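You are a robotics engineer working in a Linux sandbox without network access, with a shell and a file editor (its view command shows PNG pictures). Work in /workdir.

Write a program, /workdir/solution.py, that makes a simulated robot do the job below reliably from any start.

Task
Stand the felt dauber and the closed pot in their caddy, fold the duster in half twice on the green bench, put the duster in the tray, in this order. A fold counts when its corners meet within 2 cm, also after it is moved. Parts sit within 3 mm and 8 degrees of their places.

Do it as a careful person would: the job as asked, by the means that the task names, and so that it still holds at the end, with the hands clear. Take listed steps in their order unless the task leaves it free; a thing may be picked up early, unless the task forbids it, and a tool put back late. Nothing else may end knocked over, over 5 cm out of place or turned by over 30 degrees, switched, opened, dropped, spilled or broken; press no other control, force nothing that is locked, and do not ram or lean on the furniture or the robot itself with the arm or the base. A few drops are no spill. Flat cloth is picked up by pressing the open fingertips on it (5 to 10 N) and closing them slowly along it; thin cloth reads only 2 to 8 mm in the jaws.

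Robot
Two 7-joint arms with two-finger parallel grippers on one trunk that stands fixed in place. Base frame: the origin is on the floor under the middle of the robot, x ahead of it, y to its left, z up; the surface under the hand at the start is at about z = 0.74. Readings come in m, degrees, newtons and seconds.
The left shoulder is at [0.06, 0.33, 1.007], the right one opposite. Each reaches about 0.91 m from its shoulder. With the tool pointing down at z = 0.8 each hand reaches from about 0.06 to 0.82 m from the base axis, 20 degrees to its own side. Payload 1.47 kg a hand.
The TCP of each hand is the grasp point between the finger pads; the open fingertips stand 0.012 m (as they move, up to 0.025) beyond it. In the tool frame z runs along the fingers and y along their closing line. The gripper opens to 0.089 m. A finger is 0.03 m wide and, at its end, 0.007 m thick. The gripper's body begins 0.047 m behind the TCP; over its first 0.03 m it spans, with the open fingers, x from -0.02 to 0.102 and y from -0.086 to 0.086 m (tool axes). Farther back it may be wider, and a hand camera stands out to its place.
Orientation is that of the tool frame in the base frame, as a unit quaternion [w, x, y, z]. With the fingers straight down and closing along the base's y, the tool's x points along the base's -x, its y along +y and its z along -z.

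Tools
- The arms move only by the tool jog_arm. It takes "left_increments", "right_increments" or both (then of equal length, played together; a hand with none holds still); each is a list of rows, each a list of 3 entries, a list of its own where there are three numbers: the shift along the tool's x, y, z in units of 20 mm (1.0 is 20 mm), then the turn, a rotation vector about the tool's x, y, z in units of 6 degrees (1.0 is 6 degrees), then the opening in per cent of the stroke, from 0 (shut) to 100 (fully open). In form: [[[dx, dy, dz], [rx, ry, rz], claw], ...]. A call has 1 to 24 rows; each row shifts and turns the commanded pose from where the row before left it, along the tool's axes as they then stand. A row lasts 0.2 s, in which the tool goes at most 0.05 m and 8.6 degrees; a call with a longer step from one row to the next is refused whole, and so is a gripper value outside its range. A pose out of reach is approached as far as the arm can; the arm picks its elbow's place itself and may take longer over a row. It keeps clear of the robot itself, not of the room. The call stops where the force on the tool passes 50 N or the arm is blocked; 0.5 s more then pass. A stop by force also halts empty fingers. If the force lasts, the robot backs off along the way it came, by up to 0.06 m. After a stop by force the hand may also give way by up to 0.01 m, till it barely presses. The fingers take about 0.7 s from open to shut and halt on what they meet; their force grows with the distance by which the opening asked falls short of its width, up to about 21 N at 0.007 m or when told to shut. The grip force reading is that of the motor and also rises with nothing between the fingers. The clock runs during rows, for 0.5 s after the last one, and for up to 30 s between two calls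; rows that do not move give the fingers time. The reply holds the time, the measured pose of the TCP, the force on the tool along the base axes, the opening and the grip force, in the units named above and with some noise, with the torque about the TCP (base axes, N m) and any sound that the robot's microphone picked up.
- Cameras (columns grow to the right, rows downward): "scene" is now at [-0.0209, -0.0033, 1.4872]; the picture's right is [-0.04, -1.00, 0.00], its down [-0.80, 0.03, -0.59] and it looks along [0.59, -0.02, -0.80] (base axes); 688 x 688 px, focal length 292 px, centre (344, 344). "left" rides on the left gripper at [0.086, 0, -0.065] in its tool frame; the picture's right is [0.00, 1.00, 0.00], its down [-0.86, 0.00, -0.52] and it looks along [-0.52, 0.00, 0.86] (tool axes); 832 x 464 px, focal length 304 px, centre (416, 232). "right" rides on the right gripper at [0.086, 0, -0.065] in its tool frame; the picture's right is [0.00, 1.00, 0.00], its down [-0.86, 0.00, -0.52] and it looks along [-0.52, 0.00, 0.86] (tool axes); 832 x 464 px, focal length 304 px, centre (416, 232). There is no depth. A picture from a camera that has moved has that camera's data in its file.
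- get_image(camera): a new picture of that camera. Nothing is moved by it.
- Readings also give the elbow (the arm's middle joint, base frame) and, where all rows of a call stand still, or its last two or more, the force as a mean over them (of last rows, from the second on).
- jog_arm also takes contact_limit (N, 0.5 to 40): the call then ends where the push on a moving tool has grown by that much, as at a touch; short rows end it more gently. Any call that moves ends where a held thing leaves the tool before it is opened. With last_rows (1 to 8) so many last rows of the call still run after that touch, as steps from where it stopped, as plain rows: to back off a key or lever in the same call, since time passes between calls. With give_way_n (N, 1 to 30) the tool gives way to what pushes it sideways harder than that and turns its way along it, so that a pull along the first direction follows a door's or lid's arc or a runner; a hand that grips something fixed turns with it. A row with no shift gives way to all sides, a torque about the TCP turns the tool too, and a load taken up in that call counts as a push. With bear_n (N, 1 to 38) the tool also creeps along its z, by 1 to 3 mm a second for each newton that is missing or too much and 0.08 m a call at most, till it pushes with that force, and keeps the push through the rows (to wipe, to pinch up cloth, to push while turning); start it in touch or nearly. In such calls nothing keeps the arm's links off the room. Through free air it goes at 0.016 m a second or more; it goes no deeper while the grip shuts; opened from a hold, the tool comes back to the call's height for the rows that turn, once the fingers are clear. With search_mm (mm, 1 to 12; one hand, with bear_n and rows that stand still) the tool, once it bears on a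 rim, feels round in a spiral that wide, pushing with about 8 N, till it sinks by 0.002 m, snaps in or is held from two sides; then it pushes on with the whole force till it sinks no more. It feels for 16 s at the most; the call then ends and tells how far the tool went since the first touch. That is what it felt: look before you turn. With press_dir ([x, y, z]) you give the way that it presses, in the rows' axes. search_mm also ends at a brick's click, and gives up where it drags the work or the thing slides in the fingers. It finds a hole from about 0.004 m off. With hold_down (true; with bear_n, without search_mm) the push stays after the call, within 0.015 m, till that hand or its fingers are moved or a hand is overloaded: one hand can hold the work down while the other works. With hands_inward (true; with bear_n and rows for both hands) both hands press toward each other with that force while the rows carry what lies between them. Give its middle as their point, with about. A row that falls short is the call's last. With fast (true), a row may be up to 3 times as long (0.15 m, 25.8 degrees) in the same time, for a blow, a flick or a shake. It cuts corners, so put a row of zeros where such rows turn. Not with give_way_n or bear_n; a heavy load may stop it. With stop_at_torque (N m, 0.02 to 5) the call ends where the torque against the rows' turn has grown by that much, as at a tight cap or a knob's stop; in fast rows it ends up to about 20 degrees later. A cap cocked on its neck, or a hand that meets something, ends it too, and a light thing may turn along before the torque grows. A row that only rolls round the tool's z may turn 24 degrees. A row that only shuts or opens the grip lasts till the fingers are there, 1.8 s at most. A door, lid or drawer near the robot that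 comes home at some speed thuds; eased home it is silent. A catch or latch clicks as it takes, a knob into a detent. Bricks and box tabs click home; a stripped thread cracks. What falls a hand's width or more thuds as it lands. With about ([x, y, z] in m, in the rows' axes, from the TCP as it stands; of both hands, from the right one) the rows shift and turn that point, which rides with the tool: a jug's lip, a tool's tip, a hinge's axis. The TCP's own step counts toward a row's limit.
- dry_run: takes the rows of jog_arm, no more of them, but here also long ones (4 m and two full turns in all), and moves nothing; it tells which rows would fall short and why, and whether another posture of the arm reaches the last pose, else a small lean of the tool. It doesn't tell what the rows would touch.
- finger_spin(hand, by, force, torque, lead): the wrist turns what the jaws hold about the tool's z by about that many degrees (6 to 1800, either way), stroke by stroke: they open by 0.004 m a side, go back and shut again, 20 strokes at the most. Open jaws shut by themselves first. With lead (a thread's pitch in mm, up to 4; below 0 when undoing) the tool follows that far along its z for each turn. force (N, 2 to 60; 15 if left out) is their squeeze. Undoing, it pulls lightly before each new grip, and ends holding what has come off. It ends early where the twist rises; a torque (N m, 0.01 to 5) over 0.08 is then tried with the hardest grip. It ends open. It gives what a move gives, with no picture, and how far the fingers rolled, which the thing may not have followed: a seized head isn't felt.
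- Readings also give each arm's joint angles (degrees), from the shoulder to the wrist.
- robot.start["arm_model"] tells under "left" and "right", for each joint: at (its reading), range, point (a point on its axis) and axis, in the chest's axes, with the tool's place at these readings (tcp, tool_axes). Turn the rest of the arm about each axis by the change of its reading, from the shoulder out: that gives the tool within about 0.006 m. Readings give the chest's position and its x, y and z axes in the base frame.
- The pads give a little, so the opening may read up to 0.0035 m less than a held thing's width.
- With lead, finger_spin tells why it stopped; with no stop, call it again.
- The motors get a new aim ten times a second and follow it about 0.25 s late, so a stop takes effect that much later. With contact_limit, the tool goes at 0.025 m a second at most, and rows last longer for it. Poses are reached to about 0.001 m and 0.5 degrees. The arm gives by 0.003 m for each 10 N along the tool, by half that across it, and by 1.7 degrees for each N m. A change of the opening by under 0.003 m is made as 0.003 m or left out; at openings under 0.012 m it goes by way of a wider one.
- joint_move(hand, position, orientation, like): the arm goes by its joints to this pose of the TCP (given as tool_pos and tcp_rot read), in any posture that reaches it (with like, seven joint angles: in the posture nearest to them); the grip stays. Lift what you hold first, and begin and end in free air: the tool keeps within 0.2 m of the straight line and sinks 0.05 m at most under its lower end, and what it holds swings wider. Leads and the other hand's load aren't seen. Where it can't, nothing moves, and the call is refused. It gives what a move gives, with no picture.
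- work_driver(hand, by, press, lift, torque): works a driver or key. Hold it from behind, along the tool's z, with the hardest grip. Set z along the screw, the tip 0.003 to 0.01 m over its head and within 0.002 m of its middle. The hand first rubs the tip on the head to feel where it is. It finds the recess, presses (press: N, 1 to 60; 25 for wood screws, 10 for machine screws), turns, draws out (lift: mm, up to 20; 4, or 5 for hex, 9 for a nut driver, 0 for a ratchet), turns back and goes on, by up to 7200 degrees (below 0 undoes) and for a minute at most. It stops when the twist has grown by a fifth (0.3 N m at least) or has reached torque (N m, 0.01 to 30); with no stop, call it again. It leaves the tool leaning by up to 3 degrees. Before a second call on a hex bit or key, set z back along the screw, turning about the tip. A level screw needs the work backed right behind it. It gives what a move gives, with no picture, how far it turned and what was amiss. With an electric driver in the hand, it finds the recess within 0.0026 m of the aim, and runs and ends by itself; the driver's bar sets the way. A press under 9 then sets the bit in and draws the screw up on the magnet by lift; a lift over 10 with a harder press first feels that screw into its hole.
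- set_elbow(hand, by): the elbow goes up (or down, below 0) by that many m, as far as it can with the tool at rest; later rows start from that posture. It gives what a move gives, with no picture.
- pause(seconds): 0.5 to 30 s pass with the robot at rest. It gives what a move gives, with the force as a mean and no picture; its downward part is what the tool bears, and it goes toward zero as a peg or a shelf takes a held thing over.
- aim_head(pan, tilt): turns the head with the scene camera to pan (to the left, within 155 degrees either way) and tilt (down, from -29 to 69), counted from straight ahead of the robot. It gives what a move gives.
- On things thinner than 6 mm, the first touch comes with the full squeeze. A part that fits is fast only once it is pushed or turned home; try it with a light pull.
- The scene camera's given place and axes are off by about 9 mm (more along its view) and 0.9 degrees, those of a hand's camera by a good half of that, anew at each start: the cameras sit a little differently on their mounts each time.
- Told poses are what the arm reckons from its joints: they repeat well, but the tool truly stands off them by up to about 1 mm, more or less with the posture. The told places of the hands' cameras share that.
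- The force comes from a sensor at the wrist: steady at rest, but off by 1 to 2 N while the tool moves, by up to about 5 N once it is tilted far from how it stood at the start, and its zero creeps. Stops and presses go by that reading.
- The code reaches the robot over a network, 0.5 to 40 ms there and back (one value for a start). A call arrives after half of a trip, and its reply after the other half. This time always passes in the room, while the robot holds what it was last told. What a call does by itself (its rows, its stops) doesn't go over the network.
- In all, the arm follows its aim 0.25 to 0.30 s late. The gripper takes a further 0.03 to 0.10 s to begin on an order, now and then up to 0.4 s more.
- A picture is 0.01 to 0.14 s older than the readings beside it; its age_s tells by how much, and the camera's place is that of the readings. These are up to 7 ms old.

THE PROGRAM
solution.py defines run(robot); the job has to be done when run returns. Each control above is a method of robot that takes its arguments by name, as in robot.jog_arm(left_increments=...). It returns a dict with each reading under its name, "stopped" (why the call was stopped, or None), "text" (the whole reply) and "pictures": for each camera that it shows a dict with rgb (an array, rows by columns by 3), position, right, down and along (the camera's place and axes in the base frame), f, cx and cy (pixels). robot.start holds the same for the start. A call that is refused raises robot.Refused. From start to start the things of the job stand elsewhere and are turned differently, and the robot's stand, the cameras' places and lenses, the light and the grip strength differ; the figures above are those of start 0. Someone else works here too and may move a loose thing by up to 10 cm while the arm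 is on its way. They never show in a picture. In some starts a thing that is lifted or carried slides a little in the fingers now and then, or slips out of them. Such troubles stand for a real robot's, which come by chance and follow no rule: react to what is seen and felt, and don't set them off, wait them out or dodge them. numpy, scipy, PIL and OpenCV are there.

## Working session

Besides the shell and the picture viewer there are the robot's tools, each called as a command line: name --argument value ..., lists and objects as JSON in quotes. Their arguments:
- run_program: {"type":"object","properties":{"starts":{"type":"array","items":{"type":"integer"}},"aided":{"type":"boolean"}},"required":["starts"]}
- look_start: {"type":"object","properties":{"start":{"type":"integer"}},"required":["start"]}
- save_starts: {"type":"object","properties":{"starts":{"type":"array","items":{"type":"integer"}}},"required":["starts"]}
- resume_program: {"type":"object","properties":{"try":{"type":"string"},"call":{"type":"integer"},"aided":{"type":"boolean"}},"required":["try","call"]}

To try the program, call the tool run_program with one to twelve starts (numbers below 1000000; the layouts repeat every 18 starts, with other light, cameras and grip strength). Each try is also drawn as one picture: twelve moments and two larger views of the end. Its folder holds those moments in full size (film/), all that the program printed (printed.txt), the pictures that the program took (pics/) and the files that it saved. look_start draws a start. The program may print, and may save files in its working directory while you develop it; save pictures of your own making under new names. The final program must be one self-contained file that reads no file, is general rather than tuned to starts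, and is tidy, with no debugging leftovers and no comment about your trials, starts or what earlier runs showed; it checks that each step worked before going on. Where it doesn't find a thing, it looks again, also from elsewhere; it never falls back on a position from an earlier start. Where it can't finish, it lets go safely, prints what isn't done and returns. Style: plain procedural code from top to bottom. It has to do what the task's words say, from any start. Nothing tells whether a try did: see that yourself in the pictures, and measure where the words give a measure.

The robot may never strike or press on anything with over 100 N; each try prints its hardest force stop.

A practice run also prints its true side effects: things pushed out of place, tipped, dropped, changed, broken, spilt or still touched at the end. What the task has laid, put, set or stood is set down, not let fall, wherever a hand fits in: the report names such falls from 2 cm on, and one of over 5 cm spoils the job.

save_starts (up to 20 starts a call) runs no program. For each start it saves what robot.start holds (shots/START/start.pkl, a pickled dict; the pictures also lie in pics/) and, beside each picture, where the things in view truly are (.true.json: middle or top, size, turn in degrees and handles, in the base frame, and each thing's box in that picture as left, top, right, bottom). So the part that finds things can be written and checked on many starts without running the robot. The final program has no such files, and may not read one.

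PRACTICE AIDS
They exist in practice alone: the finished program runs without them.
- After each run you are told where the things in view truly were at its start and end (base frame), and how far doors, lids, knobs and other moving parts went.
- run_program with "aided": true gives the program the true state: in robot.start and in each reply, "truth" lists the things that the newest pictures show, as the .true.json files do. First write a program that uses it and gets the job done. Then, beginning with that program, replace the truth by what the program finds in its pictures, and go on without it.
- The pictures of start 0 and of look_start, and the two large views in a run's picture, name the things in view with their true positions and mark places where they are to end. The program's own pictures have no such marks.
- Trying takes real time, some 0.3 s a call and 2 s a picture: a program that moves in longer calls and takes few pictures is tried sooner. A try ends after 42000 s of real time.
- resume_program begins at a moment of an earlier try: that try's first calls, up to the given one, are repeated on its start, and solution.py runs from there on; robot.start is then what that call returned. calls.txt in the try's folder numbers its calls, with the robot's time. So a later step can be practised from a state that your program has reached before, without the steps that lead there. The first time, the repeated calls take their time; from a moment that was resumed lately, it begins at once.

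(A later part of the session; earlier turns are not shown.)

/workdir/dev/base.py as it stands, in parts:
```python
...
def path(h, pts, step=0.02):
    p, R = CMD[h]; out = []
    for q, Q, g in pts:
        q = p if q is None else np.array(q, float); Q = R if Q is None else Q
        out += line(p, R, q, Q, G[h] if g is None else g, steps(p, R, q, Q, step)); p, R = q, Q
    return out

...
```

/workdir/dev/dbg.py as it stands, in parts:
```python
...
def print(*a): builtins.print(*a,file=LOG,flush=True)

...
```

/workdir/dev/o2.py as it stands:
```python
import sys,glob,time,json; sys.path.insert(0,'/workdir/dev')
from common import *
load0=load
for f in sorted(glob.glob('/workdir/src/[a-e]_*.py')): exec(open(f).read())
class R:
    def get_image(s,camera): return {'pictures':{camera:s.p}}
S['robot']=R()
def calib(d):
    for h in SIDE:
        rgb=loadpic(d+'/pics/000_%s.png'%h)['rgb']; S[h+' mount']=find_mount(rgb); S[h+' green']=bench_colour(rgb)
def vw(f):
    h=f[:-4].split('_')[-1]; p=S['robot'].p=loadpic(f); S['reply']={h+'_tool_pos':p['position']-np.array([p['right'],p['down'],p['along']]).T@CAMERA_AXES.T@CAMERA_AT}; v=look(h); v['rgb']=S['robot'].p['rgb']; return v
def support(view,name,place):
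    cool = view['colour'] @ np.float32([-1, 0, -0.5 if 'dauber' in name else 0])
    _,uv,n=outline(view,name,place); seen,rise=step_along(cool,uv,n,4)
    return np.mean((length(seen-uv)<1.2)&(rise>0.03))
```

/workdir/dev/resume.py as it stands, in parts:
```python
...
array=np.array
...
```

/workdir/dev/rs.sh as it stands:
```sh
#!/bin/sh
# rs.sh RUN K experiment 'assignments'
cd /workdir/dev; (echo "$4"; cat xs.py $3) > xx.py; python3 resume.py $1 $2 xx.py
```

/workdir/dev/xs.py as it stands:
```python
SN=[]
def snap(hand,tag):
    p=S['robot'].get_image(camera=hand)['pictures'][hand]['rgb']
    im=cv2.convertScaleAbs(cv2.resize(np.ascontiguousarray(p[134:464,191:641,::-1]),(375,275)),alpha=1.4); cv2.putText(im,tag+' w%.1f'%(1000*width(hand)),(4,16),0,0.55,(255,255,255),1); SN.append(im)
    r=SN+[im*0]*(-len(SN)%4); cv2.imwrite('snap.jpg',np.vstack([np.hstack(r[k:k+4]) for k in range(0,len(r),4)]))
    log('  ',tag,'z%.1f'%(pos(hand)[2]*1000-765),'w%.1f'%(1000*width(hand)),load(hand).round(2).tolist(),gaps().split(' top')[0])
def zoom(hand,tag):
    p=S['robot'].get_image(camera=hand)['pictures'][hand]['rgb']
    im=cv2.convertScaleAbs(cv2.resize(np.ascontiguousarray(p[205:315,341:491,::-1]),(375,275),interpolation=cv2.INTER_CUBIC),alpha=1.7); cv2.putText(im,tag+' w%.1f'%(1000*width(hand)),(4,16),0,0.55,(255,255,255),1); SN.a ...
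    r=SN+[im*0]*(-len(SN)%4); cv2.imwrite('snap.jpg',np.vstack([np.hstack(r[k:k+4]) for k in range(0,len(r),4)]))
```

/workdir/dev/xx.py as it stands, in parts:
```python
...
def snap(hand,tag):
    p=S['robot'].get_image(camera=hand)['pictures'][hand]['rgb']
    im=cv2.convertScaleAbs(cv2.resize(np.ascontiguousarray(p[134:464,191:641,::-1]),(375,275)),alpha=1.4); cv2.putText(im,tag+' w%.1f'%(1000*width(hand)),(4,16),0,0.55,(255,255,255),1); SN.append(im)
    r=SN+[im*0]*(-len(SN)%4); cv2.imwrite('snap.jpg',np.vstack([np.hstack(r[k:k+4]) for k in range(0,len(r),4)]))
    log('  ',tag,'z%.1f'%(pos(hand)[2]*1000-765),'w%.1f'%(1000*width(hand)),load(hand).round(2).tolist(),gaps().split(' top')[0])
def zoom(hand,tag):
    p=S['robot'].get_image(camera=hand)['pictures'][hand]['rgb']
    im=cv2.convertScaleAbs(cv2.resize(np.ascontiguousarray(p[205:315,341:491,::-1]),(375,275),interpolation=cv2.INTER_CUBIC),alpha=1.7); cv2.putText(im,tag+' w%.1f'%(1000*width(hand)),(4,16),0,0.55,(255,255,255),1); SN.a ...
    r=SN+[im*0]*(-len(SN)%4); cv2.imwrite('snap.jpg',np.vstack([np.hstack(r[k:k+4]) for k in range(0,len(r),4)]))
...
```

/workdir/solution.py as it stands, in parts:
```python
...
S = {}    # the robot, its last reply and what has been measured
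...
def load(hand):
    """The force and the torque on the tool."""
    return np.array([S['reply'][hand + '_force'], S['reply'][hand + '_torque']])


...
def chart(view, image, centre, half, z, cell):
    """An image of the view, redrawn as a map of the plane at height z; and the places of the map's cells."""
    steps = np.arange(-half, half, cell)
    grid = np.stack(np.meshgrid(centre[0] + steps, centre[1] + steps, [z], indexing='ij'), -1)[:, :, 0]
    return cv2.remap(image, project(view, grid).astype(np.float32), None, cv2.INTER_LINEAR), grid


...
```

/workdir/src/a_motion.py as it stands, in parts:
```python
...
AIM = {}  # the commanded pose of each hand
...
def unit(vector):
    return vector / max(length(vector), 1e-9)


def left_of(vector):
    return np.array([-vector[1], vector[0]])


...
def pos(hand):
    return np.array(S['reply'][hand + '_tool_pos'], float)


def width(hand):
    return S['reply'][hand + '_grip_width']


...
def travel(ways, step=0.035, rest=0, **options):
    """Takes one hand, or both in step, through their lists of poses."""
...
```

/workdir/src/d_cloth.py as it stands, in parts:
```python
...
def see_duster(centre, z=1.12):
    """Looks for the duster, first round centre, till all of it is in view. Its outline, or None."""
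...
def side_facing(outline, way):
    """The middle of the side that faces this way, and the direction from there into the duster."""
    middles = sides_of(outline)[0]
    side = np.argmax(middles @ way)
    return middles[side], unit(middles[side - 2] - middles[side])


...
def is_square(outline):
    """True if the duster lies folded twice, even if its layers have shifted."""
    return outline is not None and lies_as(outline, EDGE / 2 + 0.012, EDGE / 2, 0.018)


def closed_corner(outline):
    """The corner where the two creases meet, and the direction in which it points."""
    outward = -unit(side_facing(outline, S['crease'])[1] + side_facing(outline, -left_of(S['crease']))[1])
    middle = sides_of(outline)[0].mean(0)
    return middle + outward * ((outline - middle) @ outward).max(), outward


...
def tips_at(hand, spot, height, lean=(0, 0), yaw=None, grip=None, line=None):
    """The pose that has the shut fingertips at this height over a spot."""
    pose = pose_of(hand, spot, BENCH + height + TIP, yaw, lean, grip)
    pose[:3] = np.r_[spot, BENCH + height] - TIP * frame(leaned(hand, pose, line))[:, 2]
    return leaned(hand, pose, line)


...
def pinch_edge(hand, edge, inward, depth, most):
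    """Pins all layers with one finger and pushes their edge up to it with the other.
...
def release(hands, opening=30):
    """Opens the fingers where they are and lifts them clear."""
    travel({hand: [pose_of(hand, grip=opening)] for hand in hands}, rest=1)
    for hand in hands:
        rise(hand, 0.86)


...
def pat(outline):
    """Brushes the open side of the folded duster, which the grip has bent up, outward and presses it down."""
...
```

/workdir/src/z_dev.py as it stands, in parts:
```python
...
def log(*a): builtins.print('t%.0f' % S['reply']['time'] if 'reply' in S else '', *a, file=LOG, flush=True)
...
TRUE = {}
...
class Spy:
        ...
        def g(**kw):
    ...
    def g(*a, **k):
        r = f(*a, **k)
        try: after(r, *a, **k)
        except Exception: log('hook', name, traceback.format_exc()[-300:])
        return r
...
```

View /workdir/dev/v.jpg

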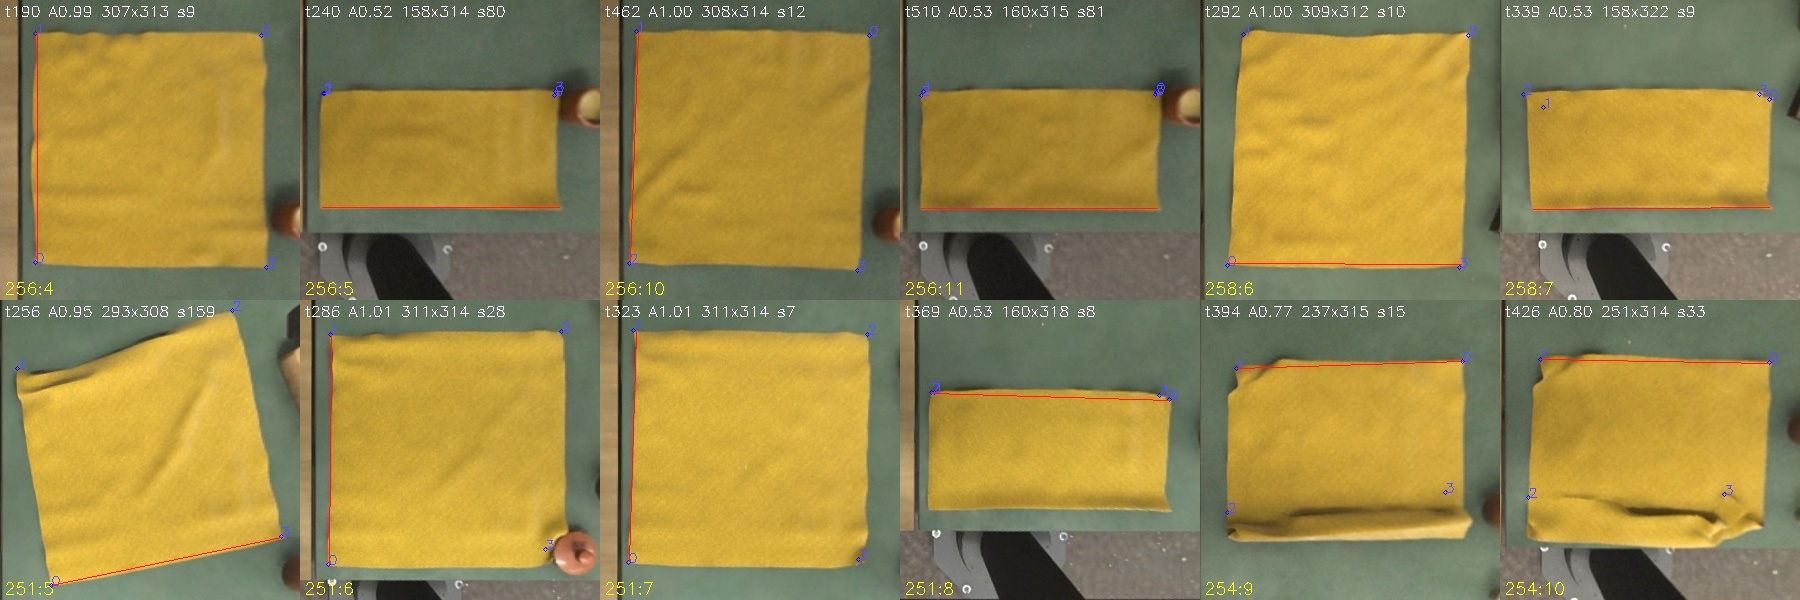

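```bash
cd /workdir/runs; for d in $(ls -d */ | awk -F_ '!s[$1]++'); do f=$d/solution.py; [ -f $f ] && grep -h -A1 -E "^def (lift_in|lay_in_tray|take_crease|to_tray|put_in|carry_in|lift_|move_to_tray|into_tray|take_)" $f | grep '"""' | grep -v "first height" | cut -c1-150 | sed "s/^/${d%%_*}/"; done | awk '{k=$0; sub(/^[0-9]+/,"",k); if(!(k in s)){s[k]=1; print}}'; cat ../dev/resume.py; cat ../dev/l2.py
```

```text
032    """Makes room for this hand by parking the other one."""
033    """Pinches the cloth at two spots, one with each hand. True if both have it."""
033    """Takes the folded duster by its last crease and draws it over the rim into the tray."""
061    """Brings the folded duster into the tray. True if it is seen to lie there, still folded."""
071    """Brings the folded duster into the tray. True if it is seen to lie there with its corners together."""
135    """Takes the folded duster by its last crease, lets it hang, and lays it down from one of the tray's walls toward the other."""
137    """Lays the folded duster into the tray, again if it lands badly. True if it is seen to lie there with its corners together."""
160    """Takes the folded duster by its last crease, lets it hang, and lays it across the tray. True if it was let go there."""
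162    """Lays the folded duster into the tray, again if it misses. True if it is seen to lie there with its corners together."""
# resume.py RUN K EXPERIMENT : builds a solution.py that goes on from the K-th look at the duster
from o2 import *
import pickle,re,os,base64
run_,k,exp=sys.argv[1],int(sys.argv[2]),sys.argv[3]
d='/workdir/runs/'+run_; D=pickle.load(open(d+'/data.pkl','rb'))[k]
if 'S' in D: st=D['S']; aim=D['AIM']
else:
    calib(d); s0,_=load0(int(run_.split('start')[1])%18); AT.update(D['AT']); S['corner']=D['corner']; mark_out()
    st={k:v for k,v in S.items() if k!='robot'}; st.update(model=s0['arm_model'],chest=np.array(s0['chest position']),trailing=np.zeros(2))
    aim={'left':np.r_[S['patch']+[0,0.09],1.12,270,0,0,100],'right':np.array([0.42,-0.56,1.06,-150,0,0,100])}
st['in vain']=[]
def plain(v): return {k:plain(x) for k,x in v.items()} if isinstance(v,dict) else ('np',v.tolist()) if isinstance(v,np.ndarray) else v
code='''
array=np.array
def _un(v): return {k:_un(x) for k,x in v.items()} if isinstance(v,dict) else np.array(v[1]) if isinstance(v,tuple) and v[0]=='np' else v
def _run(robot):
    S.update(_un(%r)); AT.update(_un(%r)); AIM.update(_un(%r)); S['robot']=robot; S['reply']=robot.pause(seconds=0.5)
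    experiment()
'''%(plain(st),plain(D['AT']),plain(aim))
open('/workdir/solution.py','w').write(''.join(open(f).read() for f in sorted(glob.glob('/workdir/src/[a-ez]_*.py')))+code+open('/workdir/dev/'+exp).read())
compile(open('/workdir/solution.py').read(),'s','exec')
print([l[:60] for l in open(d+'/calls.txt') if 'get_image' in l and abs(float(re.findall(r'[\d.]+',l)[1])-D['time'])<1.5])
# l2.py RUN.. : corner offsets (outward from crease 2, outward from crease 1), top ply first, before and after each lift
import os,sys,glob,pickle,numpy as np
def offs(x,order=None):
    C=np.array(x['truth']['own_corners'])*1000; w=np.array(x['S']['crease']); a=-w; b=np.array([-w[1],w[0]])
    if order is None: order=np.argsort(-C[:,2])
    P=np.c_[C[order,:2]@a,C[order,:2]@b]; P-=P[2:].mean(0)
    g=max(np.linalg.norm(p-q) for p in C for q in C)
    return order,' '.join('%3d,%-3d'%tuple(np.round(p)) for p in P)+' g%-2.0f'%g
for run in sys.argv[1:]:
  for d in sorted([os.path.dirname(p) for p in glob.glob('/workdir/runs/%s_*/data.pkl'%run)]):
    D=pickle.load(open(d+'/data.pkl','rb')); L=open(d+'/log.txt').read().split('\n')
    T=[float(l.split()[0][1:]) for l in L if 'LIFT_IN' in l and 'False' not in l]
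    for t in T[:1]:
        k=max(i for i,x in enumerate(D) if x['time']<t)
        if k+1>=len(D) or not D[k]['truth']: continue
        o,s=offs(D[k]); print(d[-3:],s,'->',offs(D[k+1],o)[1])
```

```bash
cd /workdir/dev; cat > zt.py <<'E'
# zt.py RUN START.. : large top views of the last two looks (before and after the lift)
import sys,pickle,cv2,numpy as np,glob
exec(''.join(open(f).read() for f in sorted(glob.glob('/workdir/src/[a-d]_*.py'))))
T=[]
for s in sys.argv[2:]:
    D=pickle.load(open('/workdir/runs/%s_start%s/data.pkl'%(sys.argv[1],s),'rb')); D=[d for d in D if d['truth']]
    for d in D[-2:]:
        r=d['outline']; c=(r.min(0)+r.max(0))/2; v=dict(d['S']['view'] if 'view' in d['S'] else d['view']); half=0.115; cell=half/225
        v.update(d['view']); S.update(d['S'])
        try: im=chart(v,d['rgb'],c,half,0.75,cell)[0]
        except Exception as e: print(e); raise
        im=np.ascontiguousarray(im[:450,:450][::-1,::-1,::-1]); im=cv2.convertScaleAbs(im,alpha=1.4)
        for k,q in enumerate(np.array(d['truth']['own_corners'])):
            p=tuple(int(round(x)) for x in (449-(q[:2]-c+half)/cell)[::-1]); cv2.circle(im,p,2,(255,0,0),1); cv2.putText(im,'%d'%(q[2]*1000-740),p,0,0.45,(255,60,60),1)
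        cv2.putText(im,s,(4,16),0,0.6,(255,255,255),1); T.append(im)
T+=[T[0]*0]*(-len(T)%4)
cv2.imwrite('/workdir/dev/v.jpg',np.vstack([np.hstack(T[i:i+4]) for i in range(0,len(T),4)]))
E
python3 zt.py 163 250 253 257 254; grep -n -A22 "^def comb" ../src_bak8/d_cloth.py; grep -n -A22 "^def neaten" ../src_bak8/d_cloth.py; grep -A16 "^def smooth" ../runs/101_*/solution.py -h | head -18
```

```text
431:def comb(outline, crease, depths):
432-    """Brushes the top layer away from a crease, along the open side beside it, from these depths behind the open side opposite."""
433-    edge, inward = side_facing(outline, -crease)
434-    sideways = unit(left_of(inward) * (left_of(inward) @ -closed_corner(outline)[1]))
435-    hand = nearer_hand(edge)
436-    for aside, depth in depths:
437-        brush(hand, edge + aside * sideways + depth * inward, -inward)
438-
439-
440-def neaten(outline):
441-    """Combs the folded duster till its corners lie together. Its outline, and whether they do."""
442-    for combed, enough in enumerate((0.013, 0.015, 0.0165, 0.0165, 0.0165)):
443-        gap = stagger(outline) if is_square(outline) else np.ones(2)
444-        if combed == 4 or not enough < length(gap) < 0.06:
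445-            break
446-        comb(outline, min(S['crease'], -left_of(S['crease']), key=lambda crease: crease @ gap), ((0.04, 0.145), (0.05, 0.087)))
447-        outline = see_duster(outline.mean(0), 0.97)
448-    return outline, length(gap) <= enough
449-
450-
451-def ears(outline):
452-    """The corners of the open duster that are turned in: where each belongs and the direction in which it should point."""
453-    middles = sides_of(outline)[0]
440:def neaten(outline):
441-    """Combs the folded duster till its corners lie together. Its outline, and whether they do."""
442-    for combed, enough in enumerate((0.013, 0.015, 0.0165, 0.0165, 0.0165)):
443-        gap = stagger(outline) if is_square(outline) else np.ones(2)
444-        if combed == 4 or not enough < length(gap) < 0.06:
445-            break
446-        comb(outline, min(S['crease'], -left_of(S['crease']), key=lambda crease: crease @ gap), ((0.04, 0.145), (0.05, 0.087)))
447-        outline = see_duster(outline.mean(0), 0.97)
448-    return outline, length(gap) <= enough
449-
450-
451-def ears(outline):
452-    """The corners of the open duster that are turned in: where each belongs and the direction in which it should point."""
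453-    middles = sides_of(outline)[0]
454-    corners = middles + np.roll(middles, 1, 0) - middles.mean(0)
455-    ways = [unit(corner - middles.mean(0)) for corner in corners]
456-    return [(corner, way) for corner, way in zip(corners, ways) if ((outline - corner) @ way).max() < -0.012]
457-
458-
459-def is_flat(outline):
460-    return cover(outline) > 0.975 and lies_as(outline, EDGE, EDGE, 0.011) and not ears(outline)
461-
462-
def smooth(outline, crease, other):
    """Pins a crease with one finger and strokes the top layer out with the other, on the half that is far from the other crease."""
    edge, inward = side_facing(outline, crease)
    pinned = edge + 0.015 * inward - 0.03 * other
    back = np.clip((edge - AT['tray'][:2]) @ inward + 0.085, 0, 0.015)
    if straddle('right', pinned + 0.009 * inward, inward, 0.058):
        travel({'right': [pose_of('right', z=BENCH + 0.06), pose_of('right', pinned + 0.029 * inward, BENCH + 0.035)]}, 0.012)
        move('right', z=BENCH + 0.008, step=0.005, contact_limit=3)
        play({'right': [AIM['right']] * 3}, bear_n=10)
        play({'right': [pose_of('right', pinned + (0.029 + part * (0.012 - back)) * inward, grip=share(0.058 + part * 0.024))
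                        for part in np.r_[np.linspace(0, 1, 6), 1]]}, bear_n=10)
    rise('right', 0.86)


def from_tray(outline):
    """How far the duster reaches from the tray's middle toward any of its walls."""
    return abs((outline - AT['tray'][:2]) @ heading(AT['tray'][3] + np.array([0, 90]))).max()
--
```

View /workdir/dev/v.jpg

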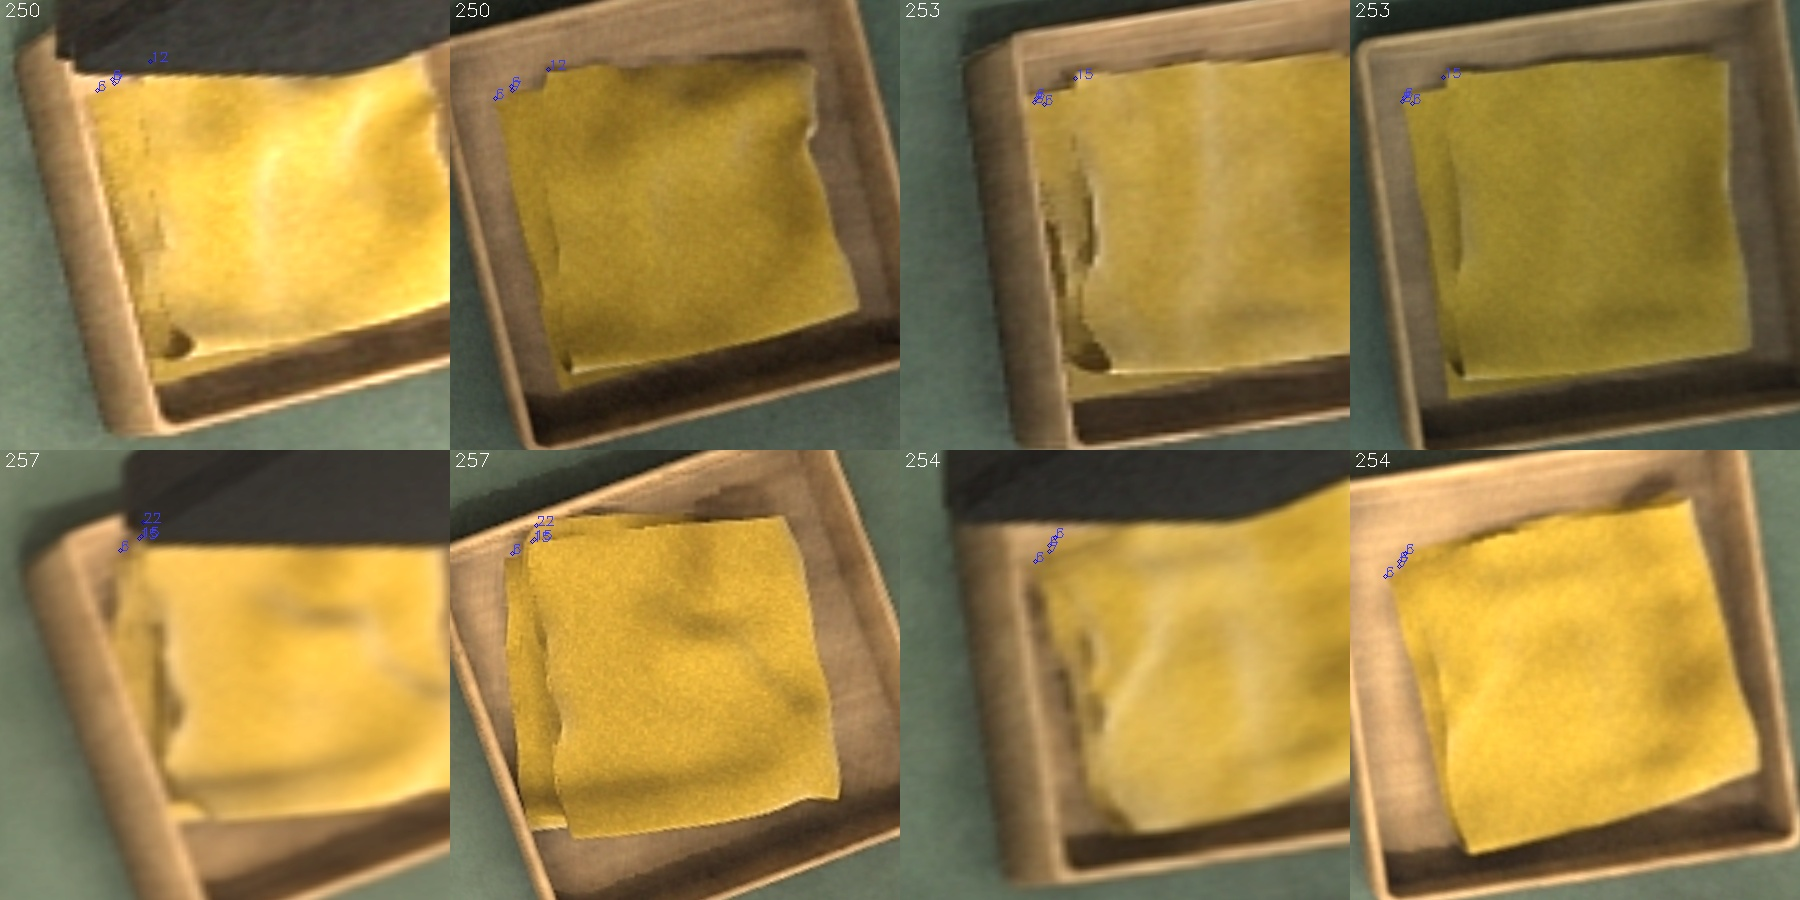

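```bash
cd /workdir/dev; cat > x64.py <<'E'
P=dict(depth=0.045,aside=0.0,n=3,most=1,hand='left'); P.update(V)
def cs(): return np.array(TRUE['duster']['own_corners'])*1000
def hg(h): B=cs(); return ''.join('(%d %d %d)'%tuple(b-1000*pos(h)) for b in B)+' w %.1f'%(1000*width(h))
def experiment():
    h=P['hand']; o=see_duster(np.array(TRUE['duster']['own_corners'])[:,:2].mean(0)-[0.08,0.08] if 'duster' in TRUE else S['patch'],0.97)
    for _ in range(P['n']):
        if not is_square(o): break
        edge,inward=side_facing(o,-S['crease']); side=unit(left_of(inward)*(left_of(inward)@-closed_corner(o)[1]))
        edge=edge+P['aside']*side
        if not pinch_edge(h,edge,inward,P['depth'],P['most']): break
        zoom(h,'held')
        spot=AIM[h][:2].copy()
        travel({h:[tips_at(h,spot+s*inward,z,line=inward) for s,z in ((0.02,0.05),(0.07,0.13),(0.1,0.2))]},0.02,rest=3)
        log('HANG',hg(h)); snap(h,'hang')
        c=spot+0.04*inward
        steps=((-0.15,0.2),(-0.15,0.14),(-0.1,0.125),(-0.045,0.1),(0,0.06),(0.025,0.03),(0.036,0.012))
        travel({h:[tips_at(h,c-s*inward,z,line=inward) for s,z in steps]},0.015)
        log('DOWN',hg(h))
        release([h],25); snap(h,'free')
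        o=see_duster(c,0.97)
        if is_square(o): pat(o); o=see_duster(c,0.97)
E
awk '/ T A/{n++} /PAT/{print n}' ../runs/163_start257/log.txt ../runs/163_start259/log.txt; for s in 250 251 253 257 259; do echo $s $(awk '/ T A/{n++} /PAT/{print n}' ../runs/163_start$s/log.txt); done; K=$(awk '/ T A/{n++} /PAT/{print n}' ../runs/163_start259/log.txt); sh rs.sh 163_start259 $K x64.py "V=dict()"; cat lg.sh
```

```text
10
21
250 8
251 10
253 10
257 10
259 7
['175 374.9 s get_image\n']
R=$(ls -d /workdir/runs/* | tail -1); grep -E "STAG|^t[0-9]* [A-Z_]{4,}| g[0-9]|more|Error|STOP|SHORT|REFUSED|NOSWING| pinch" $R/log.txt | cut -c6-170
python3 - $R <<'PY'
import sys,cv2,os,numpy as np
R=sys.argv[1]; ims=[cv2.imread(R+'/'+n) for n in ('snap.jpg','dbg.jpg') if os.path.exists(R+'/'+n)]
W=1500; cv2.imwrite('/workdir/dev/v.jpg',np.vstack([cv2.resize(i,(W,i.shape[0]*W//i.shape[1])) for i in ims]))
PY
```

resume_program --try "163_start259" --call 175 --aided true

```text
start 259: the program ran to its end; ended at 467 s after 59 calls; force stops 1, the hardest at 60 N; side effects: none; picture: runs/164_start259/film.png
truly, at the start (base frame, m): caddy middle [0.339, -0.058, 0.748], turned 94.0 degrees; turned pot middle [0.253, -0.005, 0.759], turned 162.0 degrees; turned lid middle [0.343, -0.228, 0.756], turned 124.0 degrees; felt dauber middle [0.246, -0.236, 0.767], turned 8.0 degrees; duster middle [0.428, 0.191, 0.76], its own corners [[0.462, 0.236, 0.741], [0.516, 0.152, 0.756], [0.332, 0.146, 0.741], [0.406, 0.27, 0.742]], 26% lying open; green bench top [0.54, -0.27, 0.74], turned 180.0 degrees; tray top [0.563, -0.161, 0.745], turned -93.0 degrees; maple pillar middle [0.312, -0.323, 0.822], turned -90.0 degrees; vane wheel middle [0.478, -0.38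, 0.763], turned -90.0 degrees; maple pillar middle [0.312, -0.371, 0.822], turned -90.0 degrees; maple pillar middle [0.312, -0.419, 0.822], turned -90.0 degrees; tray middle [0.563, -0.161, 0.755], turned -93.0 degrees; maple pillar middle [0.312, -0.467, 0.822], turned -90.0 degrees; red candle middle [0.258, -0.323, 0.78], turned -90.0 degrees; red candle middle [0.258, -0.371, 0.78], turned -90.0 degrees; pillar rack middle [0.285, -0.395, 0.752], turned -90.0 degrees
truly, at the end (base frame, m): caddy middle [0.339, -0.058, 0.748], turned 94.0 degrees; turned pot middle [0.253, -0.005, 0.759], turned 162.0 degrees; turned lid middle [0.343, -0.228, 0.756], turned 124.0 degrees; felt dauber middle [0.246, -0.236, 0.767], turned 8.0 degrees; duster middle [0.404, 0.262, 0.745], its own corners [[0.48, 0.364, 0.741], [0.468, 0.271, 0.74], [0.474, 0.271, 0.741], [0.445, 0.345, 0.741]], 32% lying open; green bench top [0.54, -0.27, 0.74], turned 180.0 degrees; tray top [0.563, -0.161, 0.745], turned -93.0 degrees; red tape gun middle [0.404, 0.5, 0.769], turned 0.0 degrees; maple pillar middle [0.312, -0.467, 0.822], turned -90.0 degrees; maple pillar middle [0.312, -0.419, 0.822], turned -90.0 degrees; pyramid base middle [0.445, -0.59, 0.755], turned -90.0 degrees; fan shaft middle [0.258, -0.734, 0.825], turned -90.0 degrees; turned tree middle [0.258, -0.546, 0.783], turned -90.0 degrees; turned tree middle [0.258, -0.593, 0.783], turned -90.0 degrees; maple pillar middle [0.312, -0.371, 0.822], turned -90.0 degrees; turned tree middle [0.258, -0.64, 0.783], turned -90.0 degrees
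truly, parts that move: postal carton right wall turns from 90 (shut) to 0 (open) degrees: 2 at the start, 2 to 2 on the way, 2 at the end; postal carton back wall turns from 90 (shut) to 0 (open) degrees: 178 at the start, 178 to 178 on the way, 178 at the end; postal carton back top flap turns from 90 (shut) to 0 (open) degrees: 0 at the start, 0 to 0 on the way, 0 at the end; postal carton right bottom flap turns from 90 (shut) to 0 (open) degrees: -0 at the start, -0 to -0 on the way, -0 at the end; postal carton back bottom flap turns from 90 (shut) to 0 (open) degrees: 0 at the start, 0 to 0 on the way, 0 at the end
```

```bash
cd /workdir/dev; sh lg.sh
```

```text
EDGE45 5.3>5.3
HANG (64 -8 15)(52 32 -21)(63 18 -1)(69 10 2) w 4.9
DOWN (60 1 15)(52 30 -33)(59 22 -1)(66 15 3) w 4.9
  STOP jog_arm stopped in row 6 (left hand): the force on the tool passed its limit at 60 N (the readings are from after the stop); the commanded pose is now the mea
EDGE45 14.1>14.1
HANG (58 25 -37)(70 99 -223)(77 98 -223)(45 22 -61) w 12.2
DOWN (60 22 -35)(59 -69 -36)(65 -69 -35)(36 4 -35) w 12.2
```

View /workdir/dev/v.jpg

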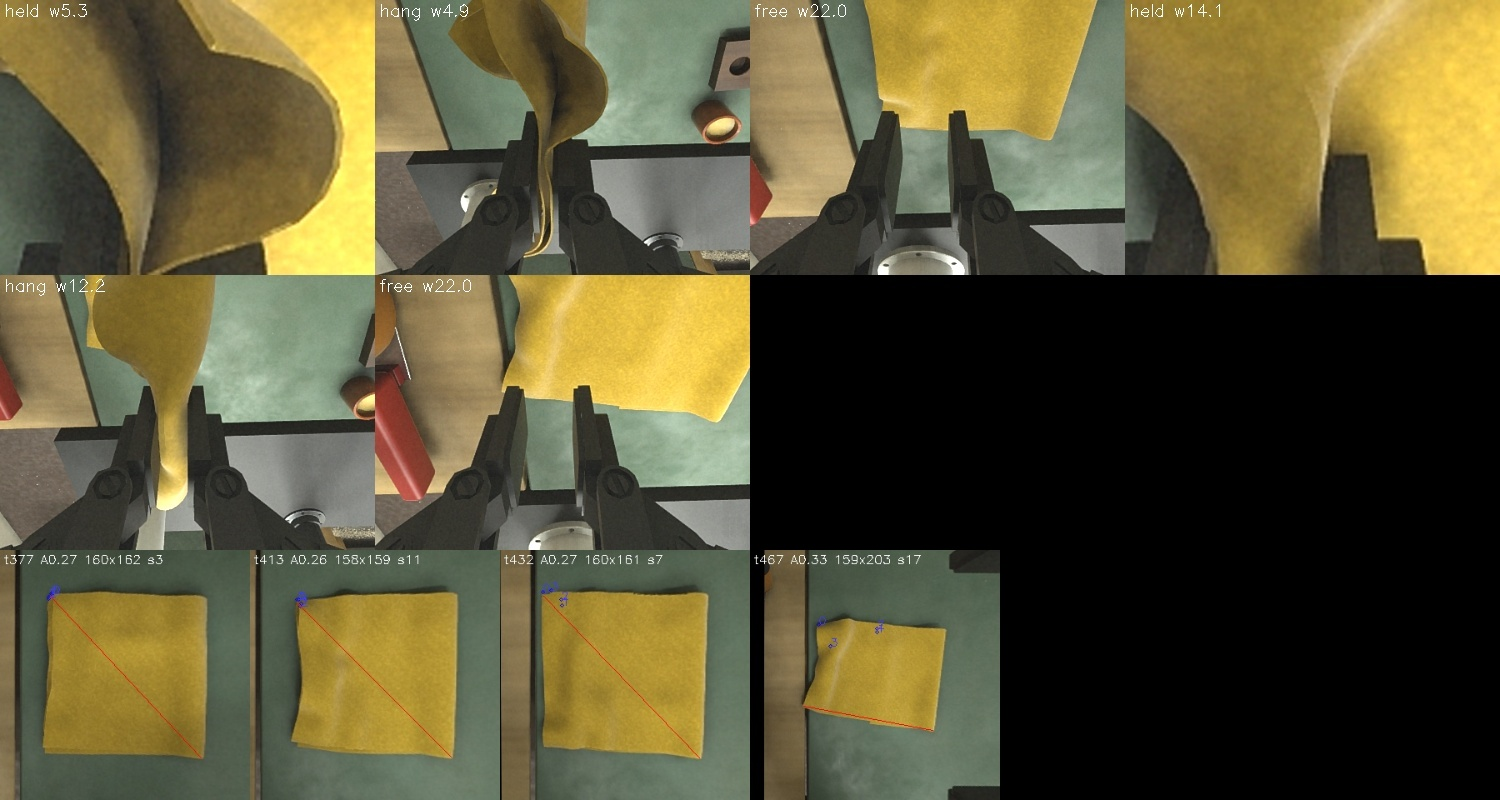

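```bash
cd /workdir/runs; cut -c1-170 164_start259/log.txt
```

```text
t377 T A0.27 160x162 s3 gap 7 top 13 (483 347 3)(478 351 1)(480 351 1)(483 349 2)
t393 EDGE45 5.3>5.3
t396 HANG (64 -8 15)(52 32 -21)(63 18 -1)(69 10 2) w 4.9
t396    hang z197.2 w4.9 [[1.0, 0.6, 0.2], [-0.1, 0.16, 0.02]] gap 57
t403 DOWN (60 1 15)(52 30 -33)(59 22 -1)(66 15 3) w 4.9
t406    free z92.5 w22.0 [[0.7, 0.7, 0.4], [-0.1, 0.11, -0.01]] gap 7
t413 T A0.26 158x159 s11 gap 7 top 23 (477 342 2)(473 340 0)(471 341 1)(477 344 1)
t429 PAT  
t432 T A0.27 160x161 s7 gap 23 top 17 (485 373 1)(472 354 0)(478 355 1)(487 365 1)
t447   STOP jog_arm stopped in row 6 (left hand): the force on the tool passed its limit at 60 N (the readings are from after the stop); the commanded pose is now the mea
t448 EDGE45 14.1>14.1
t452 HANG (58 25 -37)(70 99 -223)(77 98 -223)(45 22 -61) w 12.2
t452    hang z199.8 w12.2 [[0.5, 0.7, 0.1], [-0.08, 0.1, 0.01]] gap 7,28
t459 DOWN (60 22 -35)(59 -69 -36)(65 -69 -35)(36 4 -35) w 12.2
t461    free z95.4 w22.0 [[0.5, 0.3, 0.3], [-0.06, 0.08, -0.01]] gap 94
t467 T A0.33 159x203 s17 gap 94 top 25 (480 364 1)(468 271 0)(474 271 1)(445 345 1)
```

```bash
cd /workdir/dev; cat > x64.py <<'E'
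P=dict(depths=(0.035,)*5,aside=0.0,most=1,hand='left',hi=0.0065); P.update(V)
def cs(): return np.array(TRUE['duster']['own_corners'])*1000
def hg(h): B=cs(); return ''.join('(%d %d %d)'%tuple(b-1000*pos(h)) for b in B)+' w %.1f'%(1000*width(h))
def cycle(h,inward,depth):
    spot=AIM[h][:2].copy()
    travel({h:[tips_at(h,spot+s*inward,z,line=inward) for s,z in ((0.02,0.05),(0.07,0.13),(0.1,0.2))]},0.02,rest=3)
    log('HANG',hg(h))
    c=spot+0.04*inward
    steps=((-0.15,0.2),(-0.15,0.14),(-0.1,0.125),(-0.045,0.1),(0,0.06),(0.025,0.03),(0.036,0.012))
    travel({h:[tips_at(h,c-s*inward,z,line=inward) for s,z in steps]},0.015)
def experiment():
    h=P['hand']; o=see_duster(S['patch']+[-0.06,0.08],0.97)
    for depth in P['depths']:
        if not is_square(o): break
        edge,inward=side_facing(o,-S['crease']); side=unit(left_of(inward)*(left_of(inward)@-closed_corner(o)[1]))
        edge=edge+P['aside']*side
        if pinch_edge(h,edge,inward,depth,P['most']):
            snap(h,'d%.0f'%(1000*depth))
            if width(h)<P['hi']: cycle(h,inward,depth)
            release([h],25)
        o=see_duster(o.mean(0),0.97)
E
cat > lg.sh <<'E'
R=$(ls -d /workdir/runs/* | tail -1); grep -E "STAG|^t[0-9]* [A-Z_]{4,}|T A| g[0-9]|more|Error|STOP|SHORT|REFUSED|NOSWING| pinch" $R/log.txt | cut -c6-130
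python3 - $R <<'PY'
import sys,cv2,os,numpy as np
R=sys.argv[1]; ims=[cv2.imread(R+'/'+n) for n in ('snap.jpg','dbg.jpg') if os.path.exists(R+'/'+n)]
W=1200; cv2.imwrite('/workdir/dev/v.jpg',np.vstack([cv2.resize(i,(W,i.shape[0]*W//i.shape[1])) for i in ims]))
PY
E
sh rs.sh 163_start259 7 x64.py "V=dict(depths=(0.035,0.035,0.035,0.028,0.028,0.028))"
```

```text
['175 374.9 s get_image\n']
```

resume_program --try "163_start259" --call 175 --aided true

```text
start 259: the program ran to its end; ended at 558 s after 103 calls; force stops 0; side effects: none; picture: runs/165_start259/film.png
truly, at the start (base frame, m): caddy middle [0.339, -0.058, 0.748], turned 94.0 degrees; turned pot middle [0.253, -0.005, 0.759], turned 162.0 degrees; turned lid middle [0.343, -0.228, 0.756], turned 124.0 degrees; felt dauber middle [0.246, -0.236, 0.767], turned 8.0 degrees; duster middle [0.428, 0.191, 0.76], its own corners [[0.462, 0.236, 0.741], [0.516, 0.152, 0.756], [0.332, 0.146, 0.741], [0.406, 0.27, 0.742]], 26% lying open; green bench top [0.54, -0.27, 0.74], turned 180.0 degrees; tray top [0.563, -0.161, 0.745], turned -93.0 degrees; maple pillar middle [0.312, -0.323, 0.822], turned -90.0 degrees; vane wheel middle [0.478, -0.38, 0.763], turned -90.0 degrees; maple pillar middle [0.312, -0.371, 0.822], turned -90.0 degrees; maple pillar middle [0.312, -0.419, 0.822], turned -90.0 degrees; tray middle [0.563, -0.161, 0.755], turned -93.0 degrees; maple pillar middle [0.312, -0.467, 0.822], turned -90.0 degrees; red candle middle [0.258, -0.323, 0.78], turned -90.0 degrees; red candle middle [0.258, -0.371, 0.78], turned -90.0 degrees; pillar rack middle [0.285, -0.395, 0.752], turned -90.0 degrees
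truly, at the end (base frame, m): caddy middle [0.339, -0.058, 0.748], turned 94.0 degrees; turned pot middle [0.253, -0.005, 0.759], turned 162.0 degrees; turned lid middle [0.343, -0.228, 0.756], turned 124.0 degrees; felt dauber middle [0.246, -0.236, 0.767], turned 8.0 degrees; duster middle [0.376, 0.215, 0.747], its own corners [[0.476, 0.268, 0.741], [0.335, 0.147, 0.741], [0.471, 0.265, 0.741], [0.474, 0.271, 0.741]], 29% lying open; green bench top [0.54, -0.27, 0.74], turned 180.0 degrees; tray top [0.563, -0.161, 0.745], turned -93.0 degrees; maple pillar middle [0.312, -0.467, 0.822], turned -90.0 degrees; maple pillar middle [0.312, -0.419, 0.822], turned -90.0 degrees; pyramid base middle [0.445, -0.59, 0.755], turned -90.0 degrees; fan shaft middle [0.258, -0.734, 0.825], turned -90.0 degrees; red tape gun middle [0.404, 0.5, 0.769], turned 0.0 degrees; turned tree middle [0.258, -0.546, 0.783], turned -90.0 degrees; turned tree middle [0.258, -0.593, 0.783], turned -90.0 degrees; maple pillar middle [0.312, -0.371, 0.822], turned -90.0 degrees; turned tree middle [0.258, -0.64, 0.783], turned -90.0 degrees
```

```bash
cd /workdir/dev; sh lg.sh
```

```text
T A0.27 160x162 s4 gap 7 top 13 (483 347 3)(478 351 1)(480 351 1)(483 349 2)
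EDGE35 4.9>4.9
HANG (72 15 -5)(15 26 -53)(58 25 -13)(68 23 -12) w 2.7
T A0.26 157x159 s14 gap 81 top 24 (478 335 1)(415 285 1)(464 342 1)(476 338 1)
EDGE35 3.0>3.0
HANG (67 10 -2)(16 7 -66)(55 23 -5)(66 19 -8) w 3.0
T A0.26 160x160 s12 gap 82 top 22 (478 316 2)(417 263 1)(468 324 1)(478 318 1)
EDGE35 2.7>2.7
HANG (71 11 -11)(12 14 -71)(50 34 -34)(54 30 -28) w 2.7
T A0.26 160x160 s11 gap 88 top 26 (479 297 2)(410 242 1)(471 301 1)(479 296 1)
EDGE28 3.4>3.4
HANG (65 19 -8)(-20 0 -107)(75 23 -29)(69 21 -14) w 3.0
T A0.27 156x166 s8 gap 1,2 top 19 (481 281 1)(368 197 1)(479 282 1)(479 283 2)
EDGE28 2.3>2.3
HANG (41 -59 -13)(-18 22 -188)(57 11 -18)(69 -11 -19) w 2.3
T A0.31 156x191 s71 
```

View /workdir/dev/v.jpg

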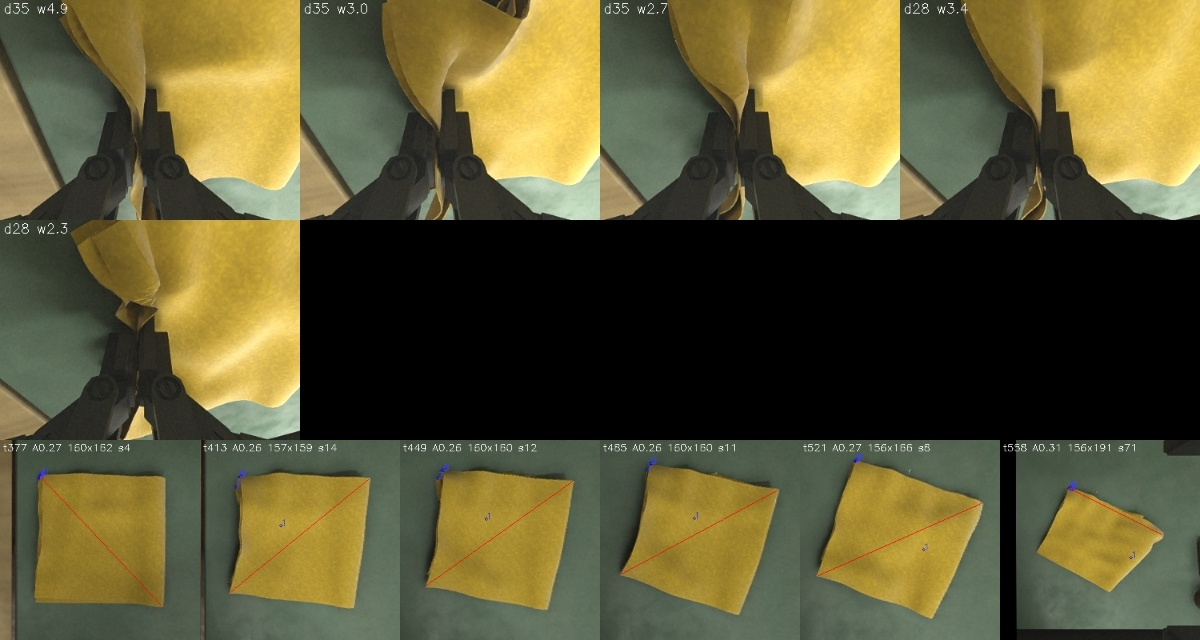

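```bash
cd /workdir/dev; python3 - <<'E'
s=open('x64.py').read()
s=s.replace("        if pinch_edge(h,edge,inward,depth,P['most']):","        if P['pre']:\n            pinch_edge(h,edge,inward,P['pre'],1); release([h],30); snap(h,'pre')\n        if pinch_edge(h,edge,inward,depth,P['most']):").replace("hi=0.0065","hi=0.0065,pre=0")
open('x64.py','w').write(s)
E
sh rs.sh 163_start259 7 x64.py "V=dict(depths=(0.05,0.05,0.055,0.055),pre=0.03)"
```

```text
['175 374.9 s get_image\n']
```

resume_program --try "163_start259" --call 175 --aided true

```text
start 259: the program ran to its end; ended at 556 s after 114 calls; force stops 0; side effects: none; picture: runs/166_start259/film.png
truly, at the start (base frame, m): caddy middle [0.339, -0.058, 0.748], turned 94.0 degrees; turned pot middle [0.253, -0.005, 0.759], turned 162.0 degrees; turned lid middle [0.343, -0.228, 0.756], turned 124.0 degrees; felt dauber middle [0.246, -0.236, 0.767], turned 8.0 degrees; duster middle [0.428, 0.191, 0.76], its own corners [[0.462, 0.236, 0.741], [0.516, 0.152, 0.756], [0.332, 0.146, 0.741], [0.406, 0.27, 0.742]], 26% lying open; green bench top [0.54, -0.27, 0.74], turned 180.0 degrees; tray top [0.563, -0.161, 0.745], turned -93.0 degrees; maple pillar middle [0.312, -0.323, 0.822], turned -90.0 degrees; vane wheel middle [0.478, -0.38, 0.763], turned -90.0 degrees; maple pillar middle [0.312, -0.371, 0.822], turned -90.0 degrees; maple pillar middle [0.312, -0.419, 0.822], turned -90.0 degrees; tray middle [0.563, -0.161, 0.755], turned -93.0 degrees; maple pillar middle [0.312, -0.467, 0.822], turned -90.0 degrees; red candle middle [0.258, -0.323, 0.78], turned -90.0 degrees; red candle middle [0.258, -0.371, 0.78], turned -90.0 degrees; pillar rack middle [0.285, -0.395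, 0.752], turned -90.0 degrees
truly, at the end (base frame, m): caddy middle [0.339, -0.058, 0.748], turned 94.0 degrees; turned pot middle [0.253, -0.005, 0.759], turned 162.0 degrees; turned lid middle [0.343, -0.228, 0.756], turned 124.0 degrees; felt dauber middle [0.246, -0.236, 0.767], turned 8.0 degrees; duster middle [0.407, 0.21, 0.745], its own corners [[0.488, 0.272, 0.741], [0.459, 0.283, 0.741], [0.467, 0.283, 0.741], [0.483, 0.276, 0.741]], 25% lying open; green bench top [0.54, -0.27, 0.74], turned 180.0 degrees; tray top [0.563, -0.161, 0.745], turned -93.0 degrees; maple pillar middle [0.312, -0.467, 0.822], turned -90.0 degrees; maple pillar middle [0.312, -0.419, 0.822], turned -90.0 degrees; pyramid base middle [0.445, -0.59, 0.755], turned -90.0 degrees; fan shaft middle [0.258, -0.734, 0.825], turned -90.0 degrees; red tape gun middle [0.404, 0.5, 0.769], turned 0.0 degrees; turned tree middle [0.258, -0.546, 0.783], turned -90.0 degrees; turned tree middle [0.258, -0.593, 0.783], turned -90.0 degrees; maple pillar middle [0.312, -0.371, 0.822], turned -90.0 degrees; turned tree middle [0.258, -0.64, 0.783], turned -90.0 degrees
```

```bash
cd /workdir/dev; sh lg.sh
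```

```text
T A0.27 160x162 s4 gap 7 top 13 (483 347 3)(478 351 1)(480 351 1)(483 349 2)
EDGE30 4.9>4.9
EDGE50 7.6>7.6
T A0.25 152x160 s11 gap 16 top 18 (491 315 1)(479 326 1)(482 325 1)(489 318 1)
EDGE30 4.2>4.2
EDGE50 3.0>3.0
HANG (78 17 0)(45 24 -39)(59 30 -15)(76 19 3) w 3.0
T A0.25 152x161 s10 gap 24 top 23 (489 301 1)(469 315 1)(480 313 1)(487 304 1)
EDGE30 3.0>3.0
EDGE55 6.8>6.8
T A0.25 147x161 s20 gap 32 top 25 (488 286 1)(461 303 1)(469 301 1)(485 290 1)
EDGE30 3.0>3.0
EDGE55 4.2>4.2
HANG (56 33 -5)(30 32 -42)(31 39 -11)(41 40 -16) w 4.2
T A0.25 149x161 s14 gap 31 top 24 (488 272 1)(459 283 1)(467 283 1)(483 276 1)
```

View /workdir/dev/v.jpg

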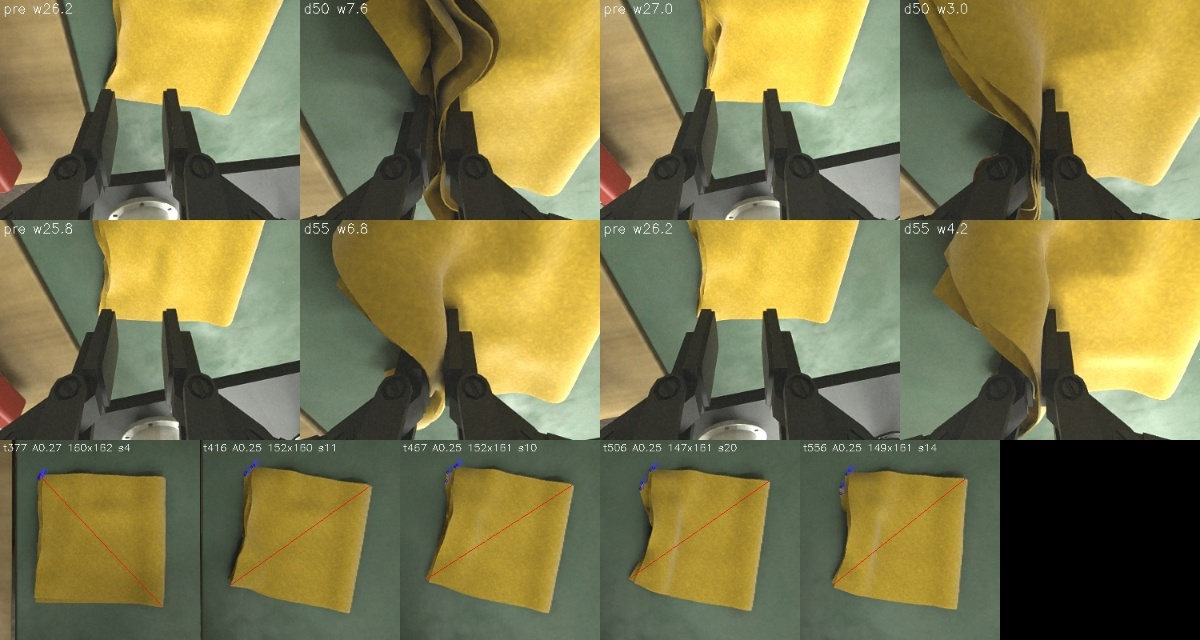

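```bash
cd /workdir/dev; sh rs.sh 163_start259 7 x64.py "V=dict(depths=(0.05,0.05),hi=0.02)"
```

```text
['175 374.9 s get_image\n']
```

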